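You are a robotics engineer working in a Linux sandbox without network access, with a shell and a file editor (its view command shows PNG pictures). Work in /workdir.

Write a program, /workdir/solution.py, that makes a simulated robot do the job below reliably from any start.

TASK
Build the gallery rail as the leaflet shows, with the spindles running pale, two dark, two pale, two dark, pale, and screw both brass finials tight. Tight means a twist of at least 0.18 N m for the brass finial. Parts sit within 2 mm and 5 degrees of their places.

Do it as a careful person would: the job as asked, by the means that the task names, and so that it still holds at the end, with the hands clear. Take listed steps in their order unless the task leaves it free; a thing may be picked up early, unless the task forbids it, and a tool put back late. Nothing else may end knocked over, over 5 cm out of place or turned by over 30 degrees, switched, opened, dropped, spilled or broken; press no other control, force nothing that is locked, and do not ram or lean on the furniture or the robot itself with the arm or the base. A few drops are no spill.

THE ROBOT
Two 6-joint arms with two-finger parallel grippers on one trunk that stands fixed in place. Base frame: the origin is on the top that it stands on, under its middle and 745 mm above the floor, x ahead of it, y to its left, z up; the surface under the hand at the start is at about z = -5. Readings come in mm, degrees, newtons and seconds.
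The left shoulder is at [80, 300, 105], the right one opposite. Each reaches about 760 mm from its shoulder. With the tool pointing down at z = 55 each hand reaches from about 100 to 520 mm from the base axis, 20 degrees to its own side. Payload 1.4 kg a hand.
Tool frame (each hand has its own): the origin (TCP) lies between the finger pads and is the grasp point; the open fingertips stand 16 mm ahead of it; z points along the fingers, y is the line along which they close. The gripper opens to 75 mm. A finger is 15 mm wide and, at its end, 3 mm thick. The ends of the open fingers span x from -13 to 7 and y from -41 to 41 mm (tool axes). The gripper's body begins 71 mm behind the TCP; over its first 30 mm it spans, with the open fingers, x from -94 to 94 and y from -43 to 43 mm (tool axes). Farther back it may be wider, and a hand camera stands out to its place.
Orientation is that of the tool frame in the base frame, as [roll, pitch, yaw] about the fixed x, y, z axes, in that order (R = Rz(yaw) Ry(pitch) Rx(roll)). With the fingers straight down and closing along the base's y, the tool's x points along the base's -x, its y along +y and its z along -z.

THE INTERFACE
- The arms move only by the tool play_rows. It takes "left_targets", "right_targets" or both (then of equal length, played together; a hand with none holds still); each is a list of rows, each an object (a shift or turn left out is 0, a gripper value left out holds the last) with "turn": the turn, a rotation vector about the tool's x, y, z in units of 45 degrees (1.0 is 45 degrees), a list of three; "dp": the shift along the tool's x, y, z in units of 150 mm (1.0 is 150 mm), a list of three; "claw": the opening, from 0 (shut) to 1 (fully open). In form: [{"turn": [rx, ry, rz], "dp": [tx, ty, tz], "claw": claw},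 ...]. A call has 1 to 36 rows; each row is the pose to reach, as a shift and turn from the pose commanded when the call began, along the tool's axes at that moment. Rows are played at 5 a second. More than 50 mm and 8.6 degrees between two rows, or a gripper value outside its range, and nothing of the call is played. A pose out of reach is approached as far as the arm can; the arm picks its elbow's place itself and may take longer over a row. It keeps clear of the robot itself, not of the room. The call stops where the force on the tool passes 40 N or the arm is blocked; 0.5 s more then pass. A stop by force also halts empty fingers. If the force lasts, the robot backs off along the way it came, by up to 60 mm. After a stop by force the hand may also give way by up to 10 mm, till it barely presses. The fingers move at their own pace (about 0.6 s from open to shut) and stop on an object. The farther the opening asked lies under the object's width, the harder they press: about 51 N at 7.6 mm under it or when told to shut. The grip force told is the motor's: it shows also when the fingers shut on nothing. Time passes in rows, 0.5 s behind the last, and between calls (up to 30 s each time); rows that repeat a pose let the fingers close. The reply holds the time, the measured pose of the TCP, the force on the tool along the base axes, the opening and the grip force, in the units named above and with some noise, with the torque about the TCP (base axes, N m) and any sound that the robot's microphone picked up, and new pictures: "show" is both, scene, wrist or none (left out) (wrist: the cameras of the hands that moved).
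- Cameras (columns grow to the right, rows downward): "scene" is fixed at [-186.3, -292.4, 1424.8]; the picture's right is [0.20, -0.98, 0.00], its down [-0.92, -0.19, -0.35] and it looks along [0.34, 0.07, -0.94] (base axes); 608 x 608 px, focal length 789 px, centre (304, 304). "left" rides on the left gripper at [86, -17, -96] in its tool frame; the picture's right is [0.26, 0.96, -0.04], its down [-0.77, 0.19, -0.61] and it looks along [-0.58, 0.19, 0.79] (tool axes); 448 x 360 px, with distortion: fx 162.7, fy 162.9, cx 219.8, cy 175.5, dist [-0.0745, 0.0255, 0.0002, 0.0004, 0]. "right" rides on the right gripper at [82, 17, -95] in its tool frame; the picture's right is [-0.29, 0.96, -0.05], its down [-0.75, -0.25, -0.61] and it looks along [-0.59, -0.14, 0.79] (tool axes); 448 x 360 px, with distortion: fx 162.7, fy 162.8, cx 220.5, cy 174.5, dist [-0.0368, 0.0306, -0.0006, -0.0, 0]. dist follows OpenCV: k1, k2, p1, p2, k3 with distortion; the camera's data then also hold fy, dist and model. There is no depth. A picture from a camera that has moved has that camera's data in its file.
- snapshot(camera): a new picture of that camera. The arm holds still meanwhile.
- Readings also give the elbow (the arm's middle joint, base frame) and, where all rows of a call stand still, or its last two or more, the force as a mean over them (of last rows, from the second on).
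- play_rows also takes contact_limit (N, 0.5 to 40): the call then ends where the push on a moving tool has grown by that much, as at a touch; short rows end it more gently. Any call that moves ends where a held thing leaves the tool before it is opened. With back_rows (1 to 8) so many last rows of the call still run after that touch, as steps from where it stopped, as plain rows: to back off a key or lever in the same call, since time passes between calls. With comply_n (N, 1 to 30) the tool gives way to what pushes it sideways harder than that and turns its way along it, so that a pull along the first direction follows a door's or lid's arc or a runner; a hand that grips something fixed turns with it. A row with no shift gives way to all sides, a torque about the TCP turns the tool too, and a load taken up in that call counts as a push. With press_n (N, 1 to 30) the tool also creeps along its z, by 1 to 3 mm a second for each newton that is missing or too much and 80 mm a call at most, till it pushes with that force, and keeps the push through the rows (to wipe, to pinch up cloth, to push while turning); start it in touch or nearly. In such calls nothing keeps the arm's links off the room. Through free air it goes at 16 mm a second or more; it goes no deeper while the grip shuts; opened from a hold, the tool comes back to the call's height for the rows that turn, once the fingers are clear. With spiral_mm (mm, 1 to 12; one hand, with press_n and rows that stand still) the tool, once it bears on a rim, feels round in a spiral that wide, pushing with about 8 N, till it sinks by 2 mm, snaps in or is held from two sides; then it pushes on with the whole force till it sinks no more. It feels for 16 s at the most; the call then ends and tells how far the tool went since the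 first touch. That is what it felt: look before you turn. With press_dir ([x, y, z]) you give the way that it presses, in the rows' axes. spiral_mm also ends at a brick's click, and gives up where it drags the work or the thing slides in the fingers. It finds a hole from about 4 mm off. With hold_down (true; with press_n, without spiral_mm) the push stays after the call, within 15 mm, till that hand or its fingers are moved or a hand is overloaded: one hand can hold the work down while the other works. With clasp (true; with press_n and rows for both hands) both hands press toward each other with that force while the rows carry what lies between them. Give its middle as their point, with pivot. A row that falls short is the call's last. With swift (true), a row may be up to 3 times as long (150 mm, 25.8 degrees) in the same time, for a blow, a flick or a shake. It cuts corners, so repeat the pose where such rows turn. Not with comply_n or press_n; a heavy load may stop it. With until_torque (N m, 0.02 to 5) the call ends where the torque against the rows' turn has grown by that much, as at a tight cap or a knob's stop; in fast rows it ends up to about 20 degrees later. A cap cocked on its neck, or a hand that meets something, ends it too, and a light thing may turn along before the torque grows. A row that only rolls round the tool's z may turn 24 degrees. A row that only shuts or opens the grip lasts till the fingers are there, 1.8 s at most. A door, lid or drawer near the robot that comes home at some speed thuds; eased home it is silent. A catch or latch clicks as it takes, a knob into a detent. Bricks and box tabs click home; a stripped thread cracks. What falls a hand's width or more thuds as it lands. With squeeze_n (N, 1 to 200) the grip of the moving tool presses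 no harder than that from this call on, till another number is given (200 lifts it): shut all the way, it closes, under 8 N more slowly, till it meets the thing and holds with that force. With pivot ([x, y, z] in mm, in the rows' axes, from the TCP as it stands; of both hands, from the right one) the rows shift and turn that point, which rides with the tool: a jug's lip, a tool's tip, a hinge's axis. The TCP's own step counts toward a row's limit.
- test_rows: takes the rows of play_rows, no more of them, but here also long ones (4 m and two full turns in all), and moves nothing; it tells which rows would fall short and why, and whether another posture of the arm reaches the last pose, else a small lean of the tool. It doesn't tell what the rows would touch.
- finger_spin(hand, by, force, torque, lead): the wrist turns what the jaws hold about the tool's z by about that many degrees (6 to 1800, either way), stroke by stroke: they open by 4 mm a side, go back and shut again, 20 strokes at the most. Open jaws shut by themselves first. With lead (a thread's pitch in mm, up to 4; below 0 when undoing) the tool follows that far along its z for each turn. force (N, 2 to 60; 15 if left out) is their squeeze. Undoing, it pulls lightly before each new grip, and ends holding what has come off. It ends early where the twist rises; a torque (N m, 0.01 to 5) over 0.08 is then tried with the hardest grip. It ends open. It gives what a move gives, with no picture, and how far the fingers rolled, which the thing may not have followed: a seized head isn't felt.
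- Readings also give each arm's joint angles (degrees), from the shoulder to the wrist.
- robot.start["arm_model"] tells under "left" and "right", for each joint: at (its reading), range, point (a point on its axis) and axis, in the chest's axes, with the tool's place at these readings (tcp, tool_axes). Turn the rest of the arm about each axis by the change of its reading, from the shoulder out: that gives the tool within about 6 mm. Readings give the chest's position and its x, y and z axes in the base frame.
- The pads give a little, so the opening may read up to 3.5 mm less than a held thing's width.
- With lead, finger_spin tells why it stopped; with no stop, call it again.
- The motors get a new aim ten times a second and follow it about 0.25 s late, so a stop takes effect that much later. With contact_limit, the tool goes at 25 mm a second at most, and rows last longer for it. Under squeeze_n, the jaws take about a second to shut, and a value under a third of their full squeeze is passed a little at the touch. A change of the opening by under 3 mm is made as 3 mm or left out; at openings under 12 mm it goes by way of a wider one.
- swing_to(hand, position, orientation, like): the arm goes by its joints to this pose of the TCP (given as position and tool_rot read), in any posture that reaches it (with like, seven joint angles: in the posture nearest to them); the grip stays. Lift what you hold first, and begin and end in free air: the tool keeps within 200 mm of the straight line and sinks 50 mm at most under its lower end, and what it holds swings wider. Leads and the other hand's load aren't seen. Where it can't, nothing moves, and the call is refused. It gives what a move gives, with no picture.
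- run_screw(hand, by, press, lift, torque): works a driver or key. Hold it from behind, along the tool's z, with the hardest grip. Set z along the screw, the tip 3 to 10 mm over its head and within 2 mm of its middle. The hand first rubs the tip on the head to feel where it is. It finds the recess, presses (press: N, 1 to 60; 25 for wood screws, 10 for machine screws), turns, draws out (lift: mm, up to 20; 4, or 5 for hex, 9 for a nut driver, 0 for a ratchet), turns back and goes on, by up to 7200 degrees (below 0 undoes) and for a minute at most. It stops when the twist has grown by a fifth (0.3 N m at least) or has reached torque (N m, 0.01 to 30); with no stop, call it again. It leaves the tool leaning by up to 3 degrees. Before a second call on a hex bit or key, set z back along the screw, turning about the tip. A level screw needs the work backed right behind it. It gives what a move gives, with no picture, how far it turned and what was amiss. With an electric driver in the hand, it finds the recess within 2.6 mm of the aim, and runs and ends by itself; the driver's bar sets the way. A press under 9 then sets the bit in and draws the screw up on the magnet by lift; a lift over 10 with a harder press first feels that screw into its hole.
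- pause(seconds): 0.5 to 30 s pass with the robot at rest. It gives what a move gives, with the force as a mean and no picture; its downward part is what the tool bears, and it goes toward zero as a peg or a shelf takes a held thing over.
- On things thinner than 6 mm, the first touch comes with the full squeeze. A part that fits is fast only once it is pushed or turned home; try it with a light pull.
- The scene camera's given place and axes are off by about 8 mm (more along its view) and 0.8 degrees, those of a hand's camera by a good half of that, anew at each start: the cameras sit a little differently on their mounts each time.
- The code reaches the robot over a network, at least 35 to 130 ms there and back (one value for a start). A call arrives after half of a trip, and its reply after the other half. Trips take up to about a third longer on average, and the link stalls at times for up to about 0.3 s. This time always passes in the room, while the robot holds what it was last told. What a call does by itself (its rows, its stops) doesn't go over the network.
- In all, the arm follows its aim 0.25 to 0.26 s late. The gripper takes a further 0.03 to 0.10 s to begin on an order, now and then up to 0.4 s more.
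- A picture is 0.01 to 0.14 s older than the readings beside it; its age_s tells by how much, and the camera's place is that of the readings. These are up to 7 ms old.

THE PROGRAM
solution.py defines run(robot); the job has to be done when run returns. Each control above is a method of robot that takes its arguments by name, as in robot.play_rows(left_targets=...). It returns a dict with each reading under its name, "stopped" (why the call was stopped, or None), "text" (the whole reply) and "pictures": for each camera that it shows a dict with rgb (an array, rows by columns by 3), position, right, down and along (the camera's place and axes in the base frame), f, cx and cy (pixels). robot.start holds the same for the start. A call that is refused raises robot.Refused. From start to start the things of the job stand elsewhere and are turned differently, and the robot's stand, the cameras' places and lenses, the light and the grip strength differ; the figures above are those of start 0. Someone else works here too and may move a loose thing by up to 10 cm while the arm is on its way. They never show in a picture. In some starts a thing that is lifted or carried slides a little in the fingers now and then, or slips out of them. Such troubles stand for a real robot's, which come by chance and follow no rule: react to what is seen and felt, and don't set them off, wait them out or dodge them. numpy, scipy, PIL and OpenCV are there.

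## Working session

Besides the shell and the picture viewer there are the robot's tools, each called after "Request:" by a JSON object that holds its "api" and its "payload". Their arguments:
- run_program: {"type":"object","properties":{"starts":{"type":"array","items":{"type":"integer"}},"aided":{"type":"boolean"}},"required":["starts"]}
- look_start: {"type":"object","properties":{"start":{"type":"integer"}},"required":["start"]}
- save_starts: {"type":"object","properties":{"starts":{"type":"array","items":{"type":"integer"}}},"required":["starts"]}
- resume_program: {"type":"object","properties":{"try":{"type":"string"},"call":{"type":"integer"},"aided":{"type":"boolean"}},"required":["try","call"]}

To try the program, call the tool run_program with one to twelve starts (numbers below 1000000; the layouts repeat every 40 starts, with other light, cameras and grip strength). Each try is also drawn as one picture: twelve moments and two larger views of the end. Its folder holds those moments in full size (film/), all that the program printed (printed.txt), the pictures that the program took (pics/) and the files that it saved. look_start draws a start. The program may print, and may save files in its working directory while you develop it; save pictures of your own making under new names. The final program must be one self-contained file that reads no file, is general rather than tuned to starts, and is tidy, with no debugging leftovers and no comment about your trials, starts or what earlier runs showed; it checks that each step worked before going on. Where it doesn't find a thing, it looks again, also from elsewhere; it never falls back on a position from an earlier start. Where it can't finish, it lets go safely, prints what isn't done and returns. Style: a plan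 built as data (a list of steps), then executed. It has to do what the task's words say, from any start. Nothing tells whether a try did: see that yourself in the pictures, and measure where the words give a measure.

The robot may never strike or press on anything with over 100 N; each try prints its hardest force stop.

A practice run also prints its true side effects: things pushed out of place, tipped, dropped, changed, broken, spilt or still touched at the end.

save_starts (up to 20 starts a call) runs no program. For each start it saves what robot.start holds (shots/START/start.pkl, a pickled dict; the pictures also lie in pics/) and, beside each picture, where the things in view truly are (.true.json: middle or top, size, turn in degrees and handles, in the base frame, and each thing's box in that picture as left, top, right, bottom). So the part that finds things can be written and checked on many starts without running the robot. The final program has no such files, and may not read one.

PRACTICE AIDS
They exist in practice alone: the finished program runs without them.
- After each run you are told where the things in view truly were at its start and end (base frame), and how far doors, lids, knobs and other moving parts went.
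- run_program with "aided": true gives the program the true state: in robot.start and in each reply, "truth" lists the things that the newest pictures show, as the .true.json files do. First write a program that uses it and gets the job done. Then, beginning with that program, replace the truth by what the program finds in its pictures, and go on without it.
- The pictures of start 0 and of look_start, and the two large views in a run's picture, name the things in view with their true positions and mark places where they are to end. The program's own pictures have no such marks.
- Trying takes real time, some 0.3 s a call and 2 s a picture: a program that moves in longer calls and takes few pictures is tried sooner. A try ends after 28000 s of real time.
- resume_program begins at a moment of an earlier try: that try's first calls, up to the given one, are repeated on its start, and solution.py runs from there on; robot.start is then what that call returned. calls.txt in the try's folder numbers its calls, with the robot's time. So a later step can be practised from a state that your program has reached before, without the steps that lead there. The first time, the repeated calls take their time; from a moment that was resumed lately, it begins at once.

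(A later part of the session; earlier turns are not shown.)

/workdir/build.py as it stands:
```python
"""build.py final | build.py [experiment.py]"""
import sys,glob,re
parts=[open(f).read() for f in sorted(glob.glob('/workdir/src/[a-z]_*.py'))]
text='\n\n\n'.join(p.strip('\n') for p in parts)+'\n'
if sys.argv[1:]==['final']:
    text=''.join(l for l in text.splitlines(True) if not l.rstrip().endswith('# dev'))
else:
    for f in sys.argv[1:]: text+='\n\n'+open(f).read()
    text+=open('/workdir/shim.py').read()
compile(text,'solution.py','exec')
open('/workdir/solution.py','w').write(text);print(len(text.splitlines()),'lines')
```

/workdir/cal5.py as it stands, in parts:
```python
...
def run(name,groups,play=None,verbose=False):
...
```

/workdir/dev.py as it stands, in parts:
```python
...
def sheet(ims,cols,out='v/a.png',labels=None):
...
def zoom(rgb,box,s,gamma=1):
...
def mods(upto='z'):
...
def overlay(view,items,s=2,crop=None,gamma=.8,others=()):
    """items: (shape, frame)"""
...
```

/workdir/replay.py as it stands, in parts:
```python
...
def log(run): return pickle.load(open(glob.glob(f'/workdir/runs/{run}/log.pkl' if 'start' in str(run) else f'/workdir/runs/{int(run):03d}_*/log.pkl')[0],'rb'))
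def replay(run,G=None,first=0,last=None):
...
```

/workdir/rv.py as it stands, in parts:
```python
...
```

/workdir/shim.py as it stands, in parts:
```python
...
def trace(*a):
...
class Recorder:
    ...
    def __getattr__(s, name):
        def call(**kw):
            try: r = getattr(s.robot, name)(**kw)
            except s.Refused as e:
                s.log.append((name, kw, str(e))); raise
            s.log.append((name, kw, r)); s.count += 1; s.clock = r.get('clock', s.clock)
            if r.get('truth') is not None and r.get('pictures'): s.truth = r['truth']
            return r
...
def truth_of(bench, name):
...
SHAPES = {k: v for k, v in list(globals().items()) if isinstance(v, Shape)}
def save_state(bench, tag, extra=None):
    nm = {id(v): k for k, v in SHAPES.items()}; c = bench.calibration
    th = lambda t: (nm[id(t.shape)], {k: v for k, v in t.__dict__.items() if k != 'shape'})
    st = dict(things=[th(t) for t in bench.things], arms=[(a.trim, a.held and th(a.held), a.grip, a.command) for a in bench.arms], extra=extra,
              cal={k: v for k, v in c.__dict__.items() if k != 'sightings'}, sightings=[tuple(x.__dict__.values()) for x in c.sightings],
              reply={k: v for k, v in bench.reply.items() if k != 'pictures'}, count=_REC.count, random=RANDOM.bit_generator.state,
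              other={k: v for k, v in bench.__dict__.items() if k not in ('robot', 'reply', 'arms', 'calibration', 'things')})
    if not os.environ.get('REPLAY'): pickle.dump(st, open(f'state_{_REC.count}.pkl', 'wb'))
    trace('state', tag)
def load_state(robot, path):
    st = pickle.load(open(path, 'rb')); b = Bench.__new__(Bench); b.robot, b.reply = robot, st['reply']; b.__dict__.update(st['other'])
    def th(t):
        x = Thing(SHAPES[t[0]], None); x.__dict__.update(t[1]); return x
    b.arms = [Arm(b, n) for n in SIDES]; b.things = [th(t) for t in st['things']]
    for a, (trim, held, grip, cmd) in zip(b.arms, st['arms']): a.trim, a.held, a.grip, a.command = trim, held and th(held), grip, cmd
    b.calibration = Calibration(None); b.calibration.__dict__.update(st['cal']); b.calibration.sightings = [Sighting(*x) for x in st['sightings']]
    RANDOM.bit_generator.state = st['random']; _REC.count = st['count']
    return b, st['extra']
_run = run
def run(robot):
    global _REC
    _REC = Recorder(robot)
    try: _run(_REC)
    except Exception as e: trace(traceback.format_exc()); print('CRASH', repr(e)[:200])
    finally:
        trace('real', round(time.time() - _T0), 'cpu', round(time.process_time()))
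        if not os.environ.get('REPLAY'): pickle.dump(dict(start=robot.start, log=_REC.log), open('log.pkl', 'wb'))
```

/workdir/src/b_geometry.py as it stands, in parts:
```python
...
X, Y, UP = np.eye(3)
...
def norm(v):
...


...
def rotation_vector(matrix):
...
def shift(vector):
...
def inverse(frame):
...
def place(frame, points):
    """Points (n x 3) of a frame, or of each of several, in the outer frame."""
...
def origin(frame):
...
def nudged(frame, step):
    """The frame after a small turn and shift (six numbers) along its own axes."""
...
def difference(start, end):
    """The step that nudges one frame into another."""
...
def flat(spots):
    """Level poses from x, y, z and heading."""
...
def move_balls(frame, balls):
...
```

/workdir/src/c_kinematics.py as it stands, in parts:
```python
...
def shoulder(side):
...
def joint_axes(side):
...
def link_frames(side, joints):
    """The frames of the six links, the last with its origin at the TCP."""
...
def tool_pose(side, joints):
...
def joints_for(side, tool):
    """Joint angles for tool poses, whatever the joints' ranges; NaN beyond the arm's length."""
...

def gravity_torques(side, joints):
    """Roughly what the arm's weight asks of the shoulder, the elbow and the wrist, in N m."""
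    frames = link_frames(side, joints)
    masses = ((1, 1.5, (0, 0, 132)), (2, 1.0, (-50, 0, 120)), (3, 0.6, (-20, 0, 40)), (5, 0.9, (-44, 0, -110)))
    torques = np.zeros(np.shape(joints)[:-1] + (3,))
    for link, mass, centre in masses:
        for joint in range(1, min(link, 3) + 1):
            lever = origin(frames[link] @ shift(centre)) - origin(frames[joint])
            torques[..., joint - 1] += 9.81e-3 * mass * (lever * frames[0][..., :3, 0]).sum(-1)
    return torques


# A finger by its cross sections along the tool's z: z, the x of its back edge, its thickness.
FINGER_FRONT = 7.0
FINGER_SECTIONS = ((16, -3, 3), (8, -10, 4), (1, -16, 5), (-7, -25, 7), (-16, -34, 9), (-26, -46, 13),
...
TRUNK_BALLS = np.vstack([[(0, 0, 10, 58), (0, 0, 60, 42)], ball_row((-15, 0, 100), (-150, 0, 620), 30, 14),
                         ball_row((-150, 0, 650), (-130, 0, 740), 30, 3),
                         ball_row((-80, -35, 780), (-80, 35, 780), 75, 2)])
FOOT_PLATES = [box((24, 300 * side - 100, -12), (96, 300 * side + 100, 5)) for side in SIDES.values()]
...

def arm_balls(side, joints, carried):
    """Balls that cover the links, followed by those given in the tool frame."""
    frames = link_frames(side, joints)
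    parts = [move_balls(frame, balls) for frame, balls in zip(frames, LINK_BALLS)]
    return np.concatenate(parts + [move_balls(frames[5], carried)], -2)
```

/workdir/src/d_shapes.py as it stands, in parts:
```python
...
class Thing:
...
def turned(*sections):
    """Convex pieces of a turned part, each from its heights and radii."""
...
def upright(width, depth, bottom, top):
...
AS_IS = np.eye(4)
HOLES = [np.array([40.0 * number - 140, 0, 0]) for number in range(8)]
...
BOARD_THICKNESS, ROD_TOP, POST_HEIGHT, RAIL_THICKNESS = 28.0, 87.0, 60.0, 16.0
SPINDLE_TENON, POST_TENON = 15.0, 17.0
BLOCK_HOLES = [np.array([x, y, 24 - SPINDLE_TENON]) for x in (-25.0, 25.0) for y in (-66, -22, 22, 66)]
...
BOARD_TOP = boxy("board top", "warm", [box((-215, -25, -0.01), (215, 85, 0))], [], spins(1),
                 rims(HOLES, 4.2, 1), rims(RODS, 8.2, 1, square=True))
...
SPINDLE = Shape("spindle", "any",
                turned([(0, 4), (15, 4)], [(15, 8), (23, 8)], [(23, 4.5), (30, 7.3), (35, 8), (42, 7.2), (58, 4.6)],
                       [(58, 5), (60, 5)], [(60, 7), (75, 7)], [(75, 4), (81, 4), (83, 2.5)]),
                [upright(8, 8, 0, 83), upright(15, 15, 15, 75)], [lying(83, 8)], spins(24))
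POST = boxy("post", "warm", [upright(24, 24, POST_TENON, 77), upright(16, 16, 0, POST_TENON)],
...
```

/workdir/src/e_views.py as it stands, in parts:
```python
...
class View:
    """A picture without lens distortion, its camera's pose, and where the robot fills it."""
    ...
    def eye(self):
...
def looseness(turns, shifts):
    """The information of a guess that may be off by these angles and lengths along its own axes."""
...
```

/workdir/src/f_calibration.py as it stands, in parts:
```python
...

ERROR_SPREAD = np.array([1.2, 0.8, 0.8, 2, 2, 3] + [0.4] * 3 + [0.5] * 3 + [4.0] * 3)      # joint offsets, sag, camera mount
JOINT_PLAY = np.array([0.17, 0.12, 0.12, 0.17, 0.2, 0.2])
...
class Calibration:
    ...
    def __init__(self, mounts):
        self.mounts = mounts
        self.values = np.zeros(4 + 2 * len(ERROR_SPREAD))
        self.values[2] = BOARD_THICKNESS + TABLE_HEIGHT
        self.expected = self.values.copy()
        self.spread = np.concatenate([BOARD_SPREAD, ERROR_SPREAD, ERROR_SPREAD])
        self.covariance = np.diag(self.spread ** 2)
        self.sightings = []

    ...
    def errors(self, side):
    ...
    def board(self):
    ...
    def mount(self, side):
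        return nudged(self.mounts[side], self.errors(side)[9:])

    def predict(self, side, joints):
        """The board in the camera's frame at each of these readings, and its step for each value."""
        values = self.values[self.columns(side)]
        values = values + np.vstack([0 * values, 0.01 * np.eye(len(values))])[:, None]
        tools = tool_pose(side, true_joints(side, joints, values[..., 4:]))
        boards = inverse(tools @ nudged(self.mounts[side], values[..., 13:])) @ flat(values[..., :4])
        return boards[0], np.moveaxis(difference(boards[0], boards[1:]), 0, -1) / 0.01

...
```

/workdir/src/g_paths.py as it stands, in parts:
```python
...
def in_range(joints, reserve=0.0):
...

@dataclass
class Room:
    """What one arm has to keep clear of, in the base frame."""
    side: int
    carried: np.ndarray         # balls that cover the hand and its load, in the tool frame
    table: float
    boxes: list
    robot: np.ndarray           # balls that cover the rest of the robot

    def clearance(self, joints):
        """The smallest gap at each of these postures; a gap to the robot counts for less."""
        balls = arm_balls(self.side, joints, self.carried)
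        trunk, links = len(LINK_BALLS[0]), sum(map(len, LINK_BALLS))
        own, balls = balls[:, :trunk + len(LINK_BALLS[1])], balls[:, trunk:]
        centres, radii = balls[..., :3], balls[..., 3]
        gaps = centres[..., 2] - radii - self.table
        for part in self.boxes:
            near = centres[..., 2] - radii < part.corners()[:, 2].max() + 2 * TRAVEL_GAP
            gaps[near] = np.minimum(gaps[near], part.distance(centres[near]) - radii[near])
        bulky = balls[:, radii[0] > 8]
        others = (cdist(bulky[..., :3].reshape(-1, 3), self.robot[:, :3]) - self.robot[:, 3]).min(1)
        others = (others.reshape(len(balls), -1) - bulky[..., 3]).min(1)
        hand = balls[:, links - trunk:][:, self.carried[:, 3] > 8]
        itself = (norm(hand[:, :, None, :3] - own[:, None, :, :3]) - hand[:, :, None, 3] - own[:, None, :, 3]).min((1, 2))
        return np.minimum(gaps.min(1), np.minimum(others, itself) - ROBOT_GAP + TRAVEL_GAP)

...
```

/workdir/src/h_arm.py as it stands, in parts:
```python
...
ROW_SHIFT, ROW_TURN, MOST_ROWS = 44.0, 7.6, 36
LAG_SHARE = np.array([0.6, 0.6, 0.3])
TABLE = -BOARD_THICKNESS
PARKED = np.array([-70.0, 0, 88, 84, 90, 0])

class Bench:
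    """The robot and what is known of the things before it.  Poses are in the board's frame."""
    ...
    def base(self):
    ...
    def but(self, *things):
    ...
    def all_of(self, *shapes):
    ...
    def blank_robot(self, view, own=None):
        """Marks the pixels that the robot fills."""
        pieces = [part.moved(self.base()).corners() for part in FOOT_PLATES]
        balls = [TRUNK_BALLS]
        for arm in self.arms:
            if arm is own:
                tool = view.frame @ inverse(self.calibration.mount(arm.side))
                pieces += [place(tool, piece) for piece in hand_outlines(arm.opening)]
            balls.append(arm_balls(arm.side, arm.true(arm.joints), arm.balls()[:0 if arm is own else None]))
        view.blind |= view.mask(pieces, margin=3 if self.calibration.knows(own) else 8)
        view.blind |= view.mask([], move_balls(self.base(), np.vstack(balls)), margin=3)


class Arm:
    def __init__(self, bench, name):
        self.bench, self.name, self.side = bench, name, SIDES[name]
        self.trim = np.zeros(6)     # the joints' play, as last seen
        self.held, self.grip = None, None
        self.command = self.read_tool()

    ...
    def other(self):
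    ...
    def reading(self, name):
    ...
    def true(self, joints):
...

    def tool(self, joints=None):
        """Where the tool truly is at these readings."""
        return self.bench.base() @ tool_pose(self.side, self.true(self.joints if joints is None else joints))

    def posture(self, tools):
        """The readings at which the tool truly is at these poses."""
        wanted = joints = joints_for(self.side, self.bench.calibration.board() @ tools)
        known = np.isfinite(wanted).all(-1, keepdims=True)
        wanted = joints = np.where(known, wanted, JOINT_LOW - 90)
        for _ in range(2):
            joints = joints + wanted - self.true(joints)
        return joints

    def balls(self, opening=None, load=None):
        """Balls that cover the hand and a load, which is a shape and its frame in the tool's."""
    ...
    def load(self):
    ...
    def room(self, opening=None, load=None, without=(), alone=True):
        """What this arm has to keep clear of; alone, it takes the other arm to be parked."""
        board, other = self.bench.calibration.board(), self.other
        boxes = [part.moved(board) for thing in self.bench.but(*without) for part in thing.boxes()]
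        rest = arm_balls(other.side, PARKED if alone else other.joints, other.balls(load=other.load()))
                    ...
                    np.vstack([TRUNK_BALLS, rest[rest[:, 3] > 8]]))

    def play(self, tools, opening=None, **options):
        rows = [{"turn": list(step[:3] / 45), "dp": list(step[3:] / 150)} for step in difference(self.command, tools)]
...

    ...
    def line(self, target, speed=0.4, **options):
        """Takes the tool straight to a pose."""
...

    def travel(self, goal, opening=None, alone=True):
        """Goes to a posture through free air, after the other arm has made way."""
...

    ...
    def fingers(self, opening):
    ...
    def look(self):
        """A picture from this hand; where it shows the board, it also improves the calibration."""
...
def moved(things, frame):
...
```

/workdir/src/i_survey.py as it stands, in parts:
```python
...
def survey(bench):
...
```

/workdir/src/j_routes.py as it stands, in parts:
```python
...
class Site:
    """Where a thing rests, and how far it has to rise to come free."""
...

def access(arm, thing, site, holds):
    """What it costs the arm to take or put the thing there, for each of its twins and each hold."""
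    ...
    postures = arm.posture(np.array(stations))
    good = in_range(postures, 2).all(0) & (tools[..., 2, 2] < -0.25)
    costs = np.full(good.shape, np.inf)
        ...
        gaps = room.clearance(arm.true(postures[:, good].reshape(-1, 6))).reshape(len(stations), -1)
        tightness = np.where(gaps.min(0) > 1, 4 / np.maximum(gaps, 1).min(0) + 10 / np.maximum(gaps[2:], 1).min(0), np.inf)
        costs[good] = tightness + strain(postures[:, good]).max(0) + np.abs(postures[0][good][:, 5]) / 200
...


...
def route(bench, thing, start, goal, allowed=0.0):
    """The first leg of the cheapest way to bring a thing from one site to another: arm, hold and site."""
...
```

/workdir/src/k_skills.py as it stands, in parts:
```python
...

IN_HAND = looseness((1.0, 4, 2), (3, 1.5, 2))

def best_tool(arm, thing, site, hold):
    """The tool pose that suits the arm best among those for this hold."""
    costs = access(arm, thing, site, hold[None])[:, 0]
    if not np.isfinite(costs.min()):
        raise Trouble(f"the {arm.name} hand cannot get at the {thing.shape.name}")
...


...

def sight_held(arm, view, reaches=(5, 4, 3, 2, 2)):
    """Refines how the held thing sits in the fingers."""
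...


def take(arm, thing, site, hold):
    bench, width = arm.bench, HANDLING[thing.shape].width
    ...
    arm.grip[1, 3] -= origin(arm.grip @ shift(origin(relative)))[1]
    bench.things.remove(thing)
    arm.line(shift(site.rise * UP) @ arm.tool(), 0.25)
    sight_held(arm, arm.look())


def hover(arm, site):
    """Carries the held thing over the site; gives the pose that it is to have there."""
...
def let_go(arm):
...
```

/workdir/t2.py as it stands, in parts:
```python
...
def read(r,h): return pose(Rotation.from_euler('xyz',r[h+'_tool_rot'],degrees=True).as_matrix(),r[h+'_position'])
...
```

```bash
cd /workdir && cat > t7.py <<'E'
from cal5 import *
for name in ('013_start9','013_start26'):
    for g in (['gsign'],['scale'],['focal'],['len'],['cos']): run(name,['off','mount','sag','base','msign']+g)
    A,tr,r,c=run(name,['off','mount','sag','base','msign'],verbose=True)
E
python t7.py
```

```text
013_start9 sag+base+msign+gsign               chi 3.3 play [0.07 0.04 0.02 0.04 0.03 0.05] tcp [0.3 0.3 0.2] [328.5 -86.7  24.8 -90.9]
013_start9 sag+base+msign+scale               chi 2.9 play [0.07 0.03 0.02 0.04 0.04 0.04] tcp [0.3 0.4 0.2] [328.5 -86.7  25.2 -90.9]
013_start9 sag+base+msign+focal               chi 3.1 play [0.07 0.04 0.02 0.05 0.04 0.05] tcp [0.3 0.4 0.2] [328.7 -86.6  25.2 -90.9]
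013_start9 sag+base+msign+len                 chi 3.1 play [0.08 0.04 0.02 0.04 0.04 0.05] tcp [0.3 0.4 0.2] [328.5 -87.1  24.5 -90.9]
013_start9 sag+base+msign+cos                 chi 3.2 play [0.07 0.04 0.02 0.04 0.04 0.05] tcp [0.3 0.4 0.2] [328.6 -86.9  25.2 -90.9]
013_start9 sag+base+msign                     chi 2.9 play [0.07 0.04 0.02 0.05 0.04 0.06] tcp [0.3 0.4 0.2] [328.6 -86.7  25.1 -90.9]
   off [ 0.85 -0.01 -1.27 -0.09  1.11 -5.25] [-0.36  0.37 -0.08  0.86  0.68 -1.41] sd [0.56 0.13 0.34 0.12 0.03 0.48]
   mount [0.06 0.41 0.35 4.53 1.16 4.51] [ 0.1   0.47  0.42 -0.74  2.61  6.76] sd [0.04 0.32 0.35 1.03 0.23 0.26]
   sag [0.   0.03 0.15 0.29 0.87 0.  ] [0.   0.04 0.07 0.31 0.93 0.  ] sd [0.   0.01 0.05 0.07 0.14 1.  ]
   base [ 0.04 -0.72 -0.15 -0.7  -2.45 -0.5 ] [ 0.06 -1.28 -0.06  0.71  2.45  0.11] sd [0.07 0.06 0.46 2.87 2.13 2.12]
   msign [-0.11 -0.02 -0.01 -0.02 -0.03 -0.05] [-0.1  -0.    0.   -0.01 -0.04 -0.08] sd [0.01 0.01 0.01 0.01 0.02 0.01]
013_start26 sag+base+msign+gsign               chi 3.0 play [0.07 0.03 0.01 0.02 0.04 0.05] tcp [0.3 0.3 0.2] [335.6 -50.2  24.  -78.7]
013_start26 sag+base+msign+scale               chi 3.3 play [0.07 0.03 0.01 0.03 0.05 0.04] tcp [0.3 0.3 0.1] [335.5 -50.2  24.2 -78.7]
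013_start26 sag+base+msign+focal               chi 3.1 play [0.07 0.03 0.01 0.03 0.05 0.05] tcp [0.3 0.3 0.1] [335.6 -50.1  24.2 -78.7]
013_start26 sag+base+msign+len                 chi 3.4 play [0.07 0.03 0.01 0.03 0.05 0.05] tcp [0.3 0.3 0.1] [335.7 -50.4  23.9 -78.7]
013_start26 sag+base+msign+cos                 chi 3.1 play [0.07 0.03 0.01 0.03 0.05 0.05] tcp [0.3 0.3 0.1] [335.7 -50.1  24.3 -78.7]
013_start26 sag+base+msign                     chi 3.2 play [0.07 0.03 0.01 0.03 0.05 0.05] tcp [0.3 0.3 0.2] [335.6 -50.1  24.2 -78.7]
   off [-1.03  0.36 -0.69  2.85 -0.95 -0.85] [ 0.36  0.26 -0.12 -0.42 -2.31 -3.25] sd [0.56 0.13 0.26 0.09 0.02 0.48]
   mount [-0.2  -0.34 -0.24 -0.44  0.59  0.5 ] [-0.43  0.1  -0.04  1.14 -3.09 -1.82] sd [0.04 0.32 0.35 1.03 0.25 0.23]
   sag [0.   0.03 0.06 0.3  0.62 0.  ] [0.   0.02 0.02 0.28 0.81 0.  ] sd [0.   0.01 0.04 0.06 0.14 1.  ]
   base [ 0.03 -0.79  0.18  0.83  1.46 -1.  ] [-0.07 -0.86  0.06 -0.83 -1.46  0.99] sd [0.06 0.07 0.46 2.87 2.12 2.11]
   msign [-0.12  0.    0.   -0.   -0.06 -0.05] [-0.11  0.   -0.   -0.01 -0.02 -0.07] sd [0.01 0.01 0.01 0.01 0.02 0.01]
```

```bash
cd /workdir && python - <<'E'
def sub(f,a,b,n=1):
    s=open(f).read(); assert s.count(a)>=1,(f,a); open(f,'w').write(s.replace(a,b,n))
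def cut(f,a,b,new):
    s=open(f).read();i=s.index(a);j=s.index(b,i);open(f,'w').write(s[:i]+new+s[j:])
cut('src/c_kinematics.py','def gravity_torques','# A finger by','''def gravity_torques(side, joints):
    """Roughly what the arm's weight asks of its second to fifth joint, in N m."""
    frames, axes = link_frames(side, joints), joint_axes(side)
    masses = ((1, 1.5, (0, 0, 132)), (2, 1.0, (-50, 0, 120)), (3, 0.6, (-20, 0, 40)), (5, 0.9, (-44, 0, -110)))
    torques = np.zeros(np.shape(joints)[:-1] + (4,))
    for link, mass, centre in masses:
        middle = origin(frames[link]) + frames[link][..., :3, :3] @ centre
        for joint in range(1, min(link, 4) + 1):
            lever, axis = middle - origin(frames[joint]), frames[joint][..., :3, :3] @ axes[joint]
            torques[..., joint - 1] += 9.81e-3 * mass * (lever[..., 0] * axis[..., 1] - lever[..., 1] * axis[..., 0])
    return torques


''')
f='src/f_calibration.py'
cut(f,'ERROR_SPREAD =','@dataclass','''# An arm's errors: joint offsets, sag per N m, and steps of the camera on its mount and of the arm on its foot.
OFFSETS, SAG, MOUNT, FOOT = slice(0, 6), slice(6, 10), slice(10, 16), slice(16, 22)
USUAL_ERRORS = np.array([0] * 6 + [0.03, 0.07, 0.3, 0.8] + [0] * 12)
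ERROR_SPREAD = np.array([1.2, 0.7, 0.9, 2, 2, 3] + [0.02, 0.05, 0.1, 0.25] + [0.5] * 3 + [4] * 3 + [0.3, 1, 0.1, 2, 2.5, 1.5])
JOINT_PLAY = np.array([0.14, 0.06, 0.06, 0.08, 0.08, 0.1])
BOARD_SPREAD = np.array([15.0, 15, 5, 3])
TABLE_HEIGHT = -5.0


def true_joints(side, joints, errors):
    return joints + errors[..., OFFSETS] + (errors[..., SAG] * gravity_torques(side, joints)) @ np.eye(6)[1:5]


def footing(side, errors):
    """How the whole arm stands off its drawing, in the base frame."""
    return nudged(shift(shoulder(side)), errors[..., FOOT]) @ shift(-shoulder(side))


''')
sub(f,'''        self.values = np.zeros(4 + 2 * len(ERROR_SPREAD))
        self.values[2] = BOARD_THICKNESS + TABLE_HEIGHT
''','''        self.values = np.concatenate([(0, 0, BOARD_THICKNESS + TABLE_HEIGHT, 0), USUAL_ERRORS, USUAL_ERRORS])
''')
sub(f,'self.errors(side)[9:])','self.errors(side)[MOUNT])')
sub(f,'''        tools = tool_pose(side, true_joints(side, joints, values[..., 4:]))
        boards = inverse(tools @ nudged(self.mounts[side], values[..., 13:])) @ flat(values[..., :4])
''','''        errors = values[..., 4:]
        tools = footing(side, errors) @ tool_pose(side, true_joints(side, joints, errors))
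        boards = inverse(tools @ nudged(self.mounts[side], errors[..., MOUNT])) @ flat(values[..., :4])
''')
f='src/g_paths.py'
sub(f,'''    """What one arm has to keep clear of, in the base frame."""
    side: int
''','''    """What one arm has to keep clear of."""
    side: int
    stand: np.ndarray           # the frame in which its joints are reckoned
''')
sub(f,"    table: float\n","")
sub(f,"balls = arm_balls(self.side, joints, self.carried)","balls = arm_balls(self.side, self.stand, joints, self.carried)")
sub(f,"radii - self.table","radii - TABLE")
sub('src/c_kinematics.py','def arm_balls(side, joints, carried):','def arm_balls(side, stand, joints, carried):')
sub('src/c_kinematics.py','''    frames = link_frames(side, joints)
    parts =''','''    frames = stand @ np.array(link_frames(side, joints))
    parts =''')
sub('src/d_shapes.py','SPINDLE_TENON, POST_TENON = 15.0, 17.0','TABLE, SPINDLE_TENON, POST_TENON = -BOARD_THICKNESS, 15.0, 17.0')
f='src/h_arm.py'
sub(f,'TABLE = -BOARD_THICKNESS\n','')
sub(f,'balls = [TRUNK_BALLS]','balls = [move_balls(self.base(), TRUNK_BALLS)]')
sub(f,'arm_balls(arm.side, arm.true(arm.joints),','arm_balls(arm.side, arm.stand(), arm.true(arm.joints),')
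sub(f,'move_balls(self.base(), np.vstack(balls))','np.vstack(balls)')
sub(f,'''    def tool(self, joints=None):''','''    def stand(self):
        return self.bench.base() @ footing(self.side, self.bench.calibration.errors(self.side))

    def tool(self, joints=None):''')
sub(f,'return self.bench.base() @ tool_pose(','return self.stand() @ tool_pose(')
sub(f,'wanted = joints = joints_for(self.side, self.bench.calibration.board() @ tools)','wanted = joints_for(self.side, inverse(self.stand()) @ tools)')
cut(f,'        board, other = self.bench.calibration.board(), self.other','    def play(','''        base, other = self.bench.base(), self.other
        boxes = [part for thing in self.bench.but(*without) for part in thing.boxes()]
        rest = arm_balls(other.side, base, PARKED if alone else other.joints, other.balls(load=other.load()))
        return Room(self.side, self.stand(), self.balls(opening, load), boxes + [part.moved(base) for part in FOOT_PLATES],
                    np.vstack([move_balls(base, TRUNK_BALLS), rest[rest[:, 3] > 8]]))

''')
E
python build.py exp/x1.py; python replay.py 011_start9 | grep -v '   ?' | head -42 | cut -c1-250
```

```text
1561 lines
[15 18s] board [322.78 -90.02   0.   -91.44] 2.85
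[15 18s] right board 195 0.99 [-1.1   1.2  -0.05 -2.48 -1.82  0.94] 0.72
[15 18s] right board 148 1.0 [-0.59 -0.97 -0.25 -1.4  -0.01 -5.96] 4.49
[15 18s] left board 162 0.98 [ -4.05  -0.8    4.89 -14.72   2.63  -7.25] 5.38
[15 18s] left board 99 1.0 [ 0.33  0.09 -0.1   3.89  8.7  -2.47] 5.73
[16 18s] sketch leaflet 3.27 [509.04  30.61  -3.42]
[17 26s] left fell short [  4.93 -15.45  27.58 -21.56  11.85  -0.38]
DIVERGED 18 snapshot play_rows
[17 26s] real 3 cpu 4
```

```bash
cd /workdir && python - <<'E'
s=open('shim.py').read()
s=s.replace("_run = run\n",'''FITS = []; _fit = fit; _View = View.__init__
def _view_init(s, picture, *a, **k): _View(s, picture, *a, **k); s.picture = picture; s.call = _REC.count if _REC else 0
View.__init__ = _view_init
def fit(views, shape, guess, prior, others, reaches=(4, 3, 2, 2), stance=AS_IS):
    r = _fit(views, shape, guess, prior, others, reaches, stance); nm = {id(v): k for k, v in SHAPES.items()}
    if _REC and not os.environ.get('REPLAY'):
        FITS.append(dict(call=_REC.count, views=[(v.picture, v.frame, np.packbits(v.blind), v.call) for v in views], shape=nm.get(id(shape)), guess=guess, prior=prior,
                         others=[(nm.get(id(t.shape)), t.frame) for t in others], reaches=reaches, stance=stance, frame=r.frame, matched=r.matched, share=r.share))
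    return r
_run = run
''')
s=s.replace("log=_REC.log), open","log=_REC.log, fits=FITS), open")
open('shim.py','w').write(s)
open('rv.py','w').write('''"""rv.py run first last [scale] [half] [shape]: draw the recorded fits between those calls"""
from dev import *
import replay,sys
globals().update({k:v for k,v in mods().items() if k!='__name__'})
def views_of(f):
    out=[]
    for p,F,b,c in f['views']:
        v=View(p,F);v.blind=np.unpackbits(b)[:v.blind.size].reshape(v.blind.shape);out.append(v)
    return out
def others_of(f): return [Thing(globals()[n],F) for n,F in f['others'] if n]
def refit(f,**k):
    a=dict(views=views_of(f),shape=globals()[f['shape']],guess=f['guess'],prior=f['prior'],others=others_of(f),reaches=f['reaches'],stance=f['stance']);a.update(k);return fit(**a)
if __name__=='__main__':
    run,a,b=sys.argv[1],int(sys.argv[2]),int(sys.argv[3]);s=float(sys.argv[4]) if len(sys.argv)>4 else 3;half=int(sys.argv[5]) if len(sys.argv)>5 else 70
    ims=[];lab=[]
    for f in replay.log(run)['fits']:
        if a<=f['call']<=b and f['shape'] and (f['shape']==sys.argv[6] if len(sys.argv)>6 else f['shape']!='BOARD_TOP'):
            sh=globals()[f['shape']];F=f['frame']@f['stance'];c=place(F,[sh.middle])[0]
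            ims.append(overlay(views_of(f)[0],[(sh,F),(BOARD_TOP,AS_IS)],s,(c,half) if half else None,others=others_of(f)));lab.append(f"{f['call']} {sh.name} {f['matched']} {f['share']:.2f}")
    n=int(1700//ims[0].width);k=max(1,-(-len(ims)//(3*n)));sheet(ims[::k],min(n,len(ims)),labels=lab[::k])
''')
from dev import *
import replay
D=replay.log('011_start9')
ims=[zoom(D['log'][i-1][2]['pictures']['left']['rgb'],b,7,.7) for i,b in ((77,(150,90,230,210)),(71,(200,95,280,215)),(106,(150,100,230,220)))]
sheet(ims,3)
E
```

```text
(no output)
```

View /workdir/v/a.png

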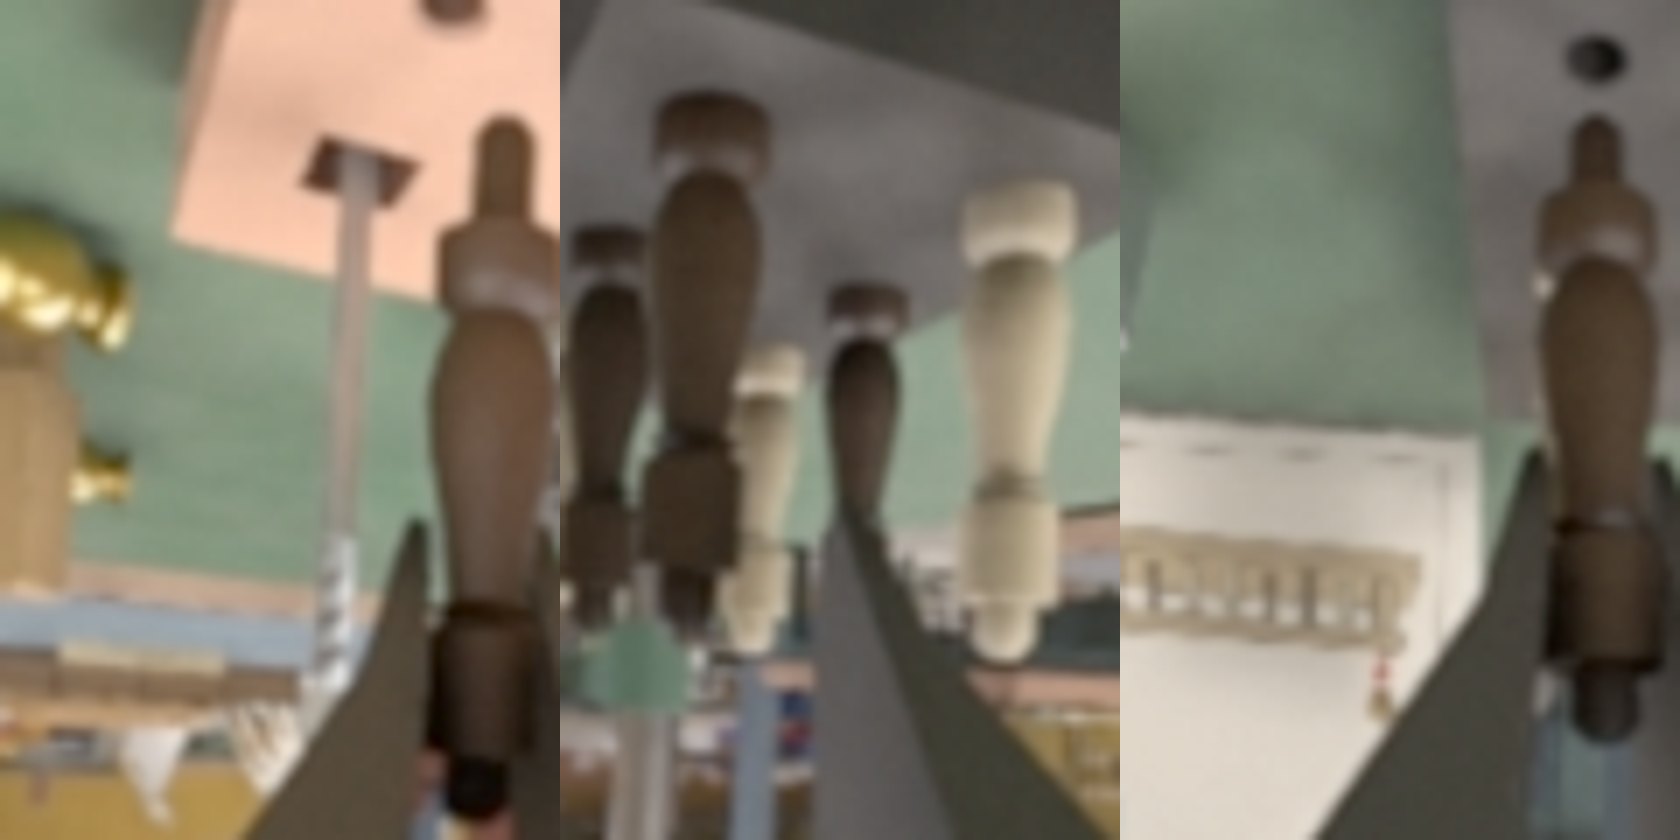

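```bash
cd /workdir && python - <<'E'
def sub(f,a,b,n=1):
    s=open(f).read(); assert s.count(a)>=1,(f,a); open(f,'w').write(s.replace(a,b,n))
def cut(f,a,b,new):
    s=open(f).read();i=s.index(a);j=s.index(b,i);open(f,'w').write(s[:i]+new+s[j:])
cut('src/d_shapes.py','                turned([(0, 4), (15, 4)]','                [upright(8, 8, 0, 83)','''                turned([(0, 2.6), (1.5, 4), (15, 4)], [(15, 8), (21.5, 8), (24, 5)],
                       [(24, 4.8), (30, 7.3), (35, 8), (42, 7.2), (57, 4.6)], [(57, 5.5), (60, 5.5)],
                       [(60, 7), (75, 7)], [(75, 4), (81.5, 4), (83, 2.6)]),
''')
f='src/k_skills.py'
sub(f,'IN_HAND = looseness((1.0, 4, 2), (3, 1.5, 2))','IN_HAND = looseness((0.8, 1.0, 2), (1.5, 1.5, 1.5))')
cut(f,'def sight_held','def take(','''def sight_held(arm, view, reaches=(4, 3, 2, 2)):
    """Refines how the held thing sits in the fingers."""
    tool = arm.tool(view.joints)
    result = fit([view], arm.held.shape, tool, IN_HAND, [], reaches, arm.first_grip)
    trace("in hand", result.matched, result.share, difference(tool, result.frame))  # dev
    if result.share > 0.5:
        arm.grip = inverse(tool) @ result.frame @ arm.first_grip
    return result.share > 0.5


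''')
sub(f,'''    bench.things.remove(thing)
''','''    arm.first_grip = arm.grip
    bench.things.remove(thing)
''')
sub(f,'''    costs = access(arm, thing, site, hold[None])[:, 0]
''','''    costs = access(arm, thing, site, hold[None], leeway=3)[:, 0]
''')
f='src/j_routes.py'
sub(f,'def access(arm, thing, site, holds):','def access(arm, thing, site, holds, leeway=0):')
sub(f,'in_range(postures, 2).all(0)','in_range(postures, 2 - leeway).all(0)')
sub(f,'np.where(gaps.min(0) > 1,','np.where(gaps.min(0) > 1 - leeway,')
f='src/h_arm.py'
sub(f,'self.held, self.grip = None, None','self.held = self.grip = self.first_grip = None')
sub(f,'''    def travel(''','''    def sink(self, depth, force, pace=10.0):
        """Moves straight down at so many mm a second until it is that deep or meets that force."""
        steps = np.linspace(0, -depth, min(int(5 * depth / pace) + 2, MOST_ROWS))[1:, None]
        return self.play(shift(steps * self.stand()[2, :3]) @ self.command, contact_limit=force)["stopped"]

    def travel(''')
sub('shim.py',"a.grip, a.command) for a in bench.arms]","a.grip, a.command, a.first_grip) for a in bench.arms]")
sub('shim.py',"for a, (trim, held, grip, cmd) in zip(b.arms, st['arms']): a.trim, a.held, a.grip, a.command = trim, held and th(held), grip, cmd","for a, (trim, held, grip, cmd, fg) in zip(b.arms, st['arms']): a.trim, a.held, a.grip, a.command, a.first_grip = trim, held and th(held), grip, cmd, fg")
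E
cat > exp/lib.py <<'E'
def brief(reply, arm):
    return {k: v for k, v in reply.items() if k not in ('pictures', 'text', 'truth') and not any(w in k for w in ('elbow', 'chest', 'joint', 'position', 'tool_rot', 'grasp', 'clock'))
            and not k.startswith(arm.other.name)}
def tru(bench, name, near):
    return min(truth_of(bench, name), key=lambda t: norm(t[0] - near), default=None)
def where(arm, goal):
    f = arm.tool() @ arm.grip
    return 'tip', origin(f) - origin(goal), 'tilt', rotation_vector(f @ inverse(goal))
E
cat > exp/x1.py <<'E'
def run(robot):
    bench = Bench(robot)
    survey(bench)
    save_state(bench, 'survey')
    for k in (7, 6, 5, 4, 3, 2, 1, 0):
        thing = max([t for t in bench.all_of(SPINDLE) if not t.label], key=lambda t: t.frame[0, 3])
        start, site = Site(thing.frame, 27), Site(shift(HOLES[k] - 15 * UP), 27)
        arm, hold, _ = route(bench, thing, start, site)
        take(arm, thing, start, hold)
        goal = hover(arm, site)
        sight_held(arm, arm.look())
        for attempt in range(6):
            target = shift(20 * UP) @ goal
            for _ in range(4):
                arm.line(target @ inverse(arm.grip), 0.25)
                sight_held(arm, arm.look())
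                trace('aim', *where(arm, goal))
                if norm((origin(arm.tool() @ arm.grip) - origin(goal))[:2]) < 0.7: break
            stopped = arm.sink(origin(arm.tool() @ arm.grip)[2] + 15 + 2, 9)
            force = arm.reading('contact_force')
            sight_held(arm, arm.look())
            trace('SUNK', stopped and stopped[:20], force, *where(arm, goal), tru(bench, 'spindle', origin(goal)))
            if origin(arm.tool() @ arm.grip)[2] < -4: break
        stopped = arm.sink(origin(arm.tool() @ arm.grip)[2] + 15 + 8, 14)
        force = arm.reading('contact_force')
        sight_held(arm, arm.look())
        trace('PUSHED', stopped and stopped[:20], force, *where(arm, goal), tru(bench, 'spindle', origin(goal)))
        let_go(arm); thing.label = 'in'
        arm.look()
        trace('released', tru(bench, 'spindle', origin(goal)))
        save_state(bench, 'spindle')
E
python build.py exp/lib.py exp/x1.py
```

```text
1584 lines
```

Request:
{"api": "run_program", "payload": {"starts": [9], "aided": true}}

```text
start 9: the program ran to its end; ended at 357 s after 270 calls; force stops 0; side effects: none; picture: runs/014_start9/film.png
truly, at the start (base frame, mm): ash spindle middle [418.0, 261.0, 45.0], turned -145.0 degrees; walnut spindle middle [331.0, 249.0, 45.0], turned -55.0 degrees; walnut spindle middle [288.0, 244.0, 45.0], turned -119.0 degrees; ash spindle middle [368.0, 305.0, 45.0], turned 48.0 degrees; ash spindle middle [281.0, 293.0, 45.0], turned 54.0 degrees; walnut spindle middle [412.0, 310.0, 45.0], turned -163.0 degrees; walnut spindle middle [325.0, 299.0, 45.0], turned -108.0 degrees; ash spindle middle [375.0, 255.0, 45.0], turned -154.0 degrees; gallery post middle [278.0, -424.0, 33.0], turned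 -60.0 degrees; gallery post middle [432.0, -207.0, 33.0], turned -142.0 degrees; top rail middle [214.0, -57.0, 3.0], turned 88.0 degrees; brass finial middle [295.0, -523.0, 8.0], turned -8.0 degrees; brass finial middle [282.0, -363.0, 8.0], turned -25.0 degrees; spindle block middle [350.0, 277.0, 7.0], turned -83.0 degrees; post block middle [488.0, -451.0, 7.0], turned -35.0 degrees; gallery rail leaflet middle [605.0, 42.0, 127.0], turned -86.0 degrees
truly, at the end (base frame, mm): ash spindle middle [330.0, -105.0, 49.0], turned 147.0 degrees; walnut spindle middle [330.0, -185.0, 49.0], turned -122.0 degrees; walnut spindle middle [329.0, -225.0, 49.0], turned 141.0 degrees; ash spindle middle [330.0, 15.0, 49.0], turned -49.0 degrees; ash spindle middle [330.0, -65.0, 49.0], turned -42.0 degrees; walnut spindle middle [331.0, 55.0, 49.0], turned 113.0 degrees; walnut spindle middle [330.0, -25.0, 49.0], turned 154.0 degrees; ash spindle middle [330.0, -145.0, 49.0], turned 121.0 degrees; gallery post middle [278.0, -424.0, 33.0], turned -60.0 degrees; gallery post middle [432.0, -207.0, 33.0], turned -142.0 degrees; top rail middle [214.0, -57.0, 3.0], turned 88.0 degrees; brass finial middle [295.0, -523.0, 8.0], turned -8.0 degrees; brass finial middle [282.0, -363.0, 8.0], turned -25.0 degrees; spindle block middle [350.0, 277.0, 7.0], turned -83.0 degrees; gallery rail leaflet middle [605.0, 42.0, 127.0], turned -86.0 degrees; post block middle [488.0, -451.0, 7.0], turned -35.0 degrees
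```

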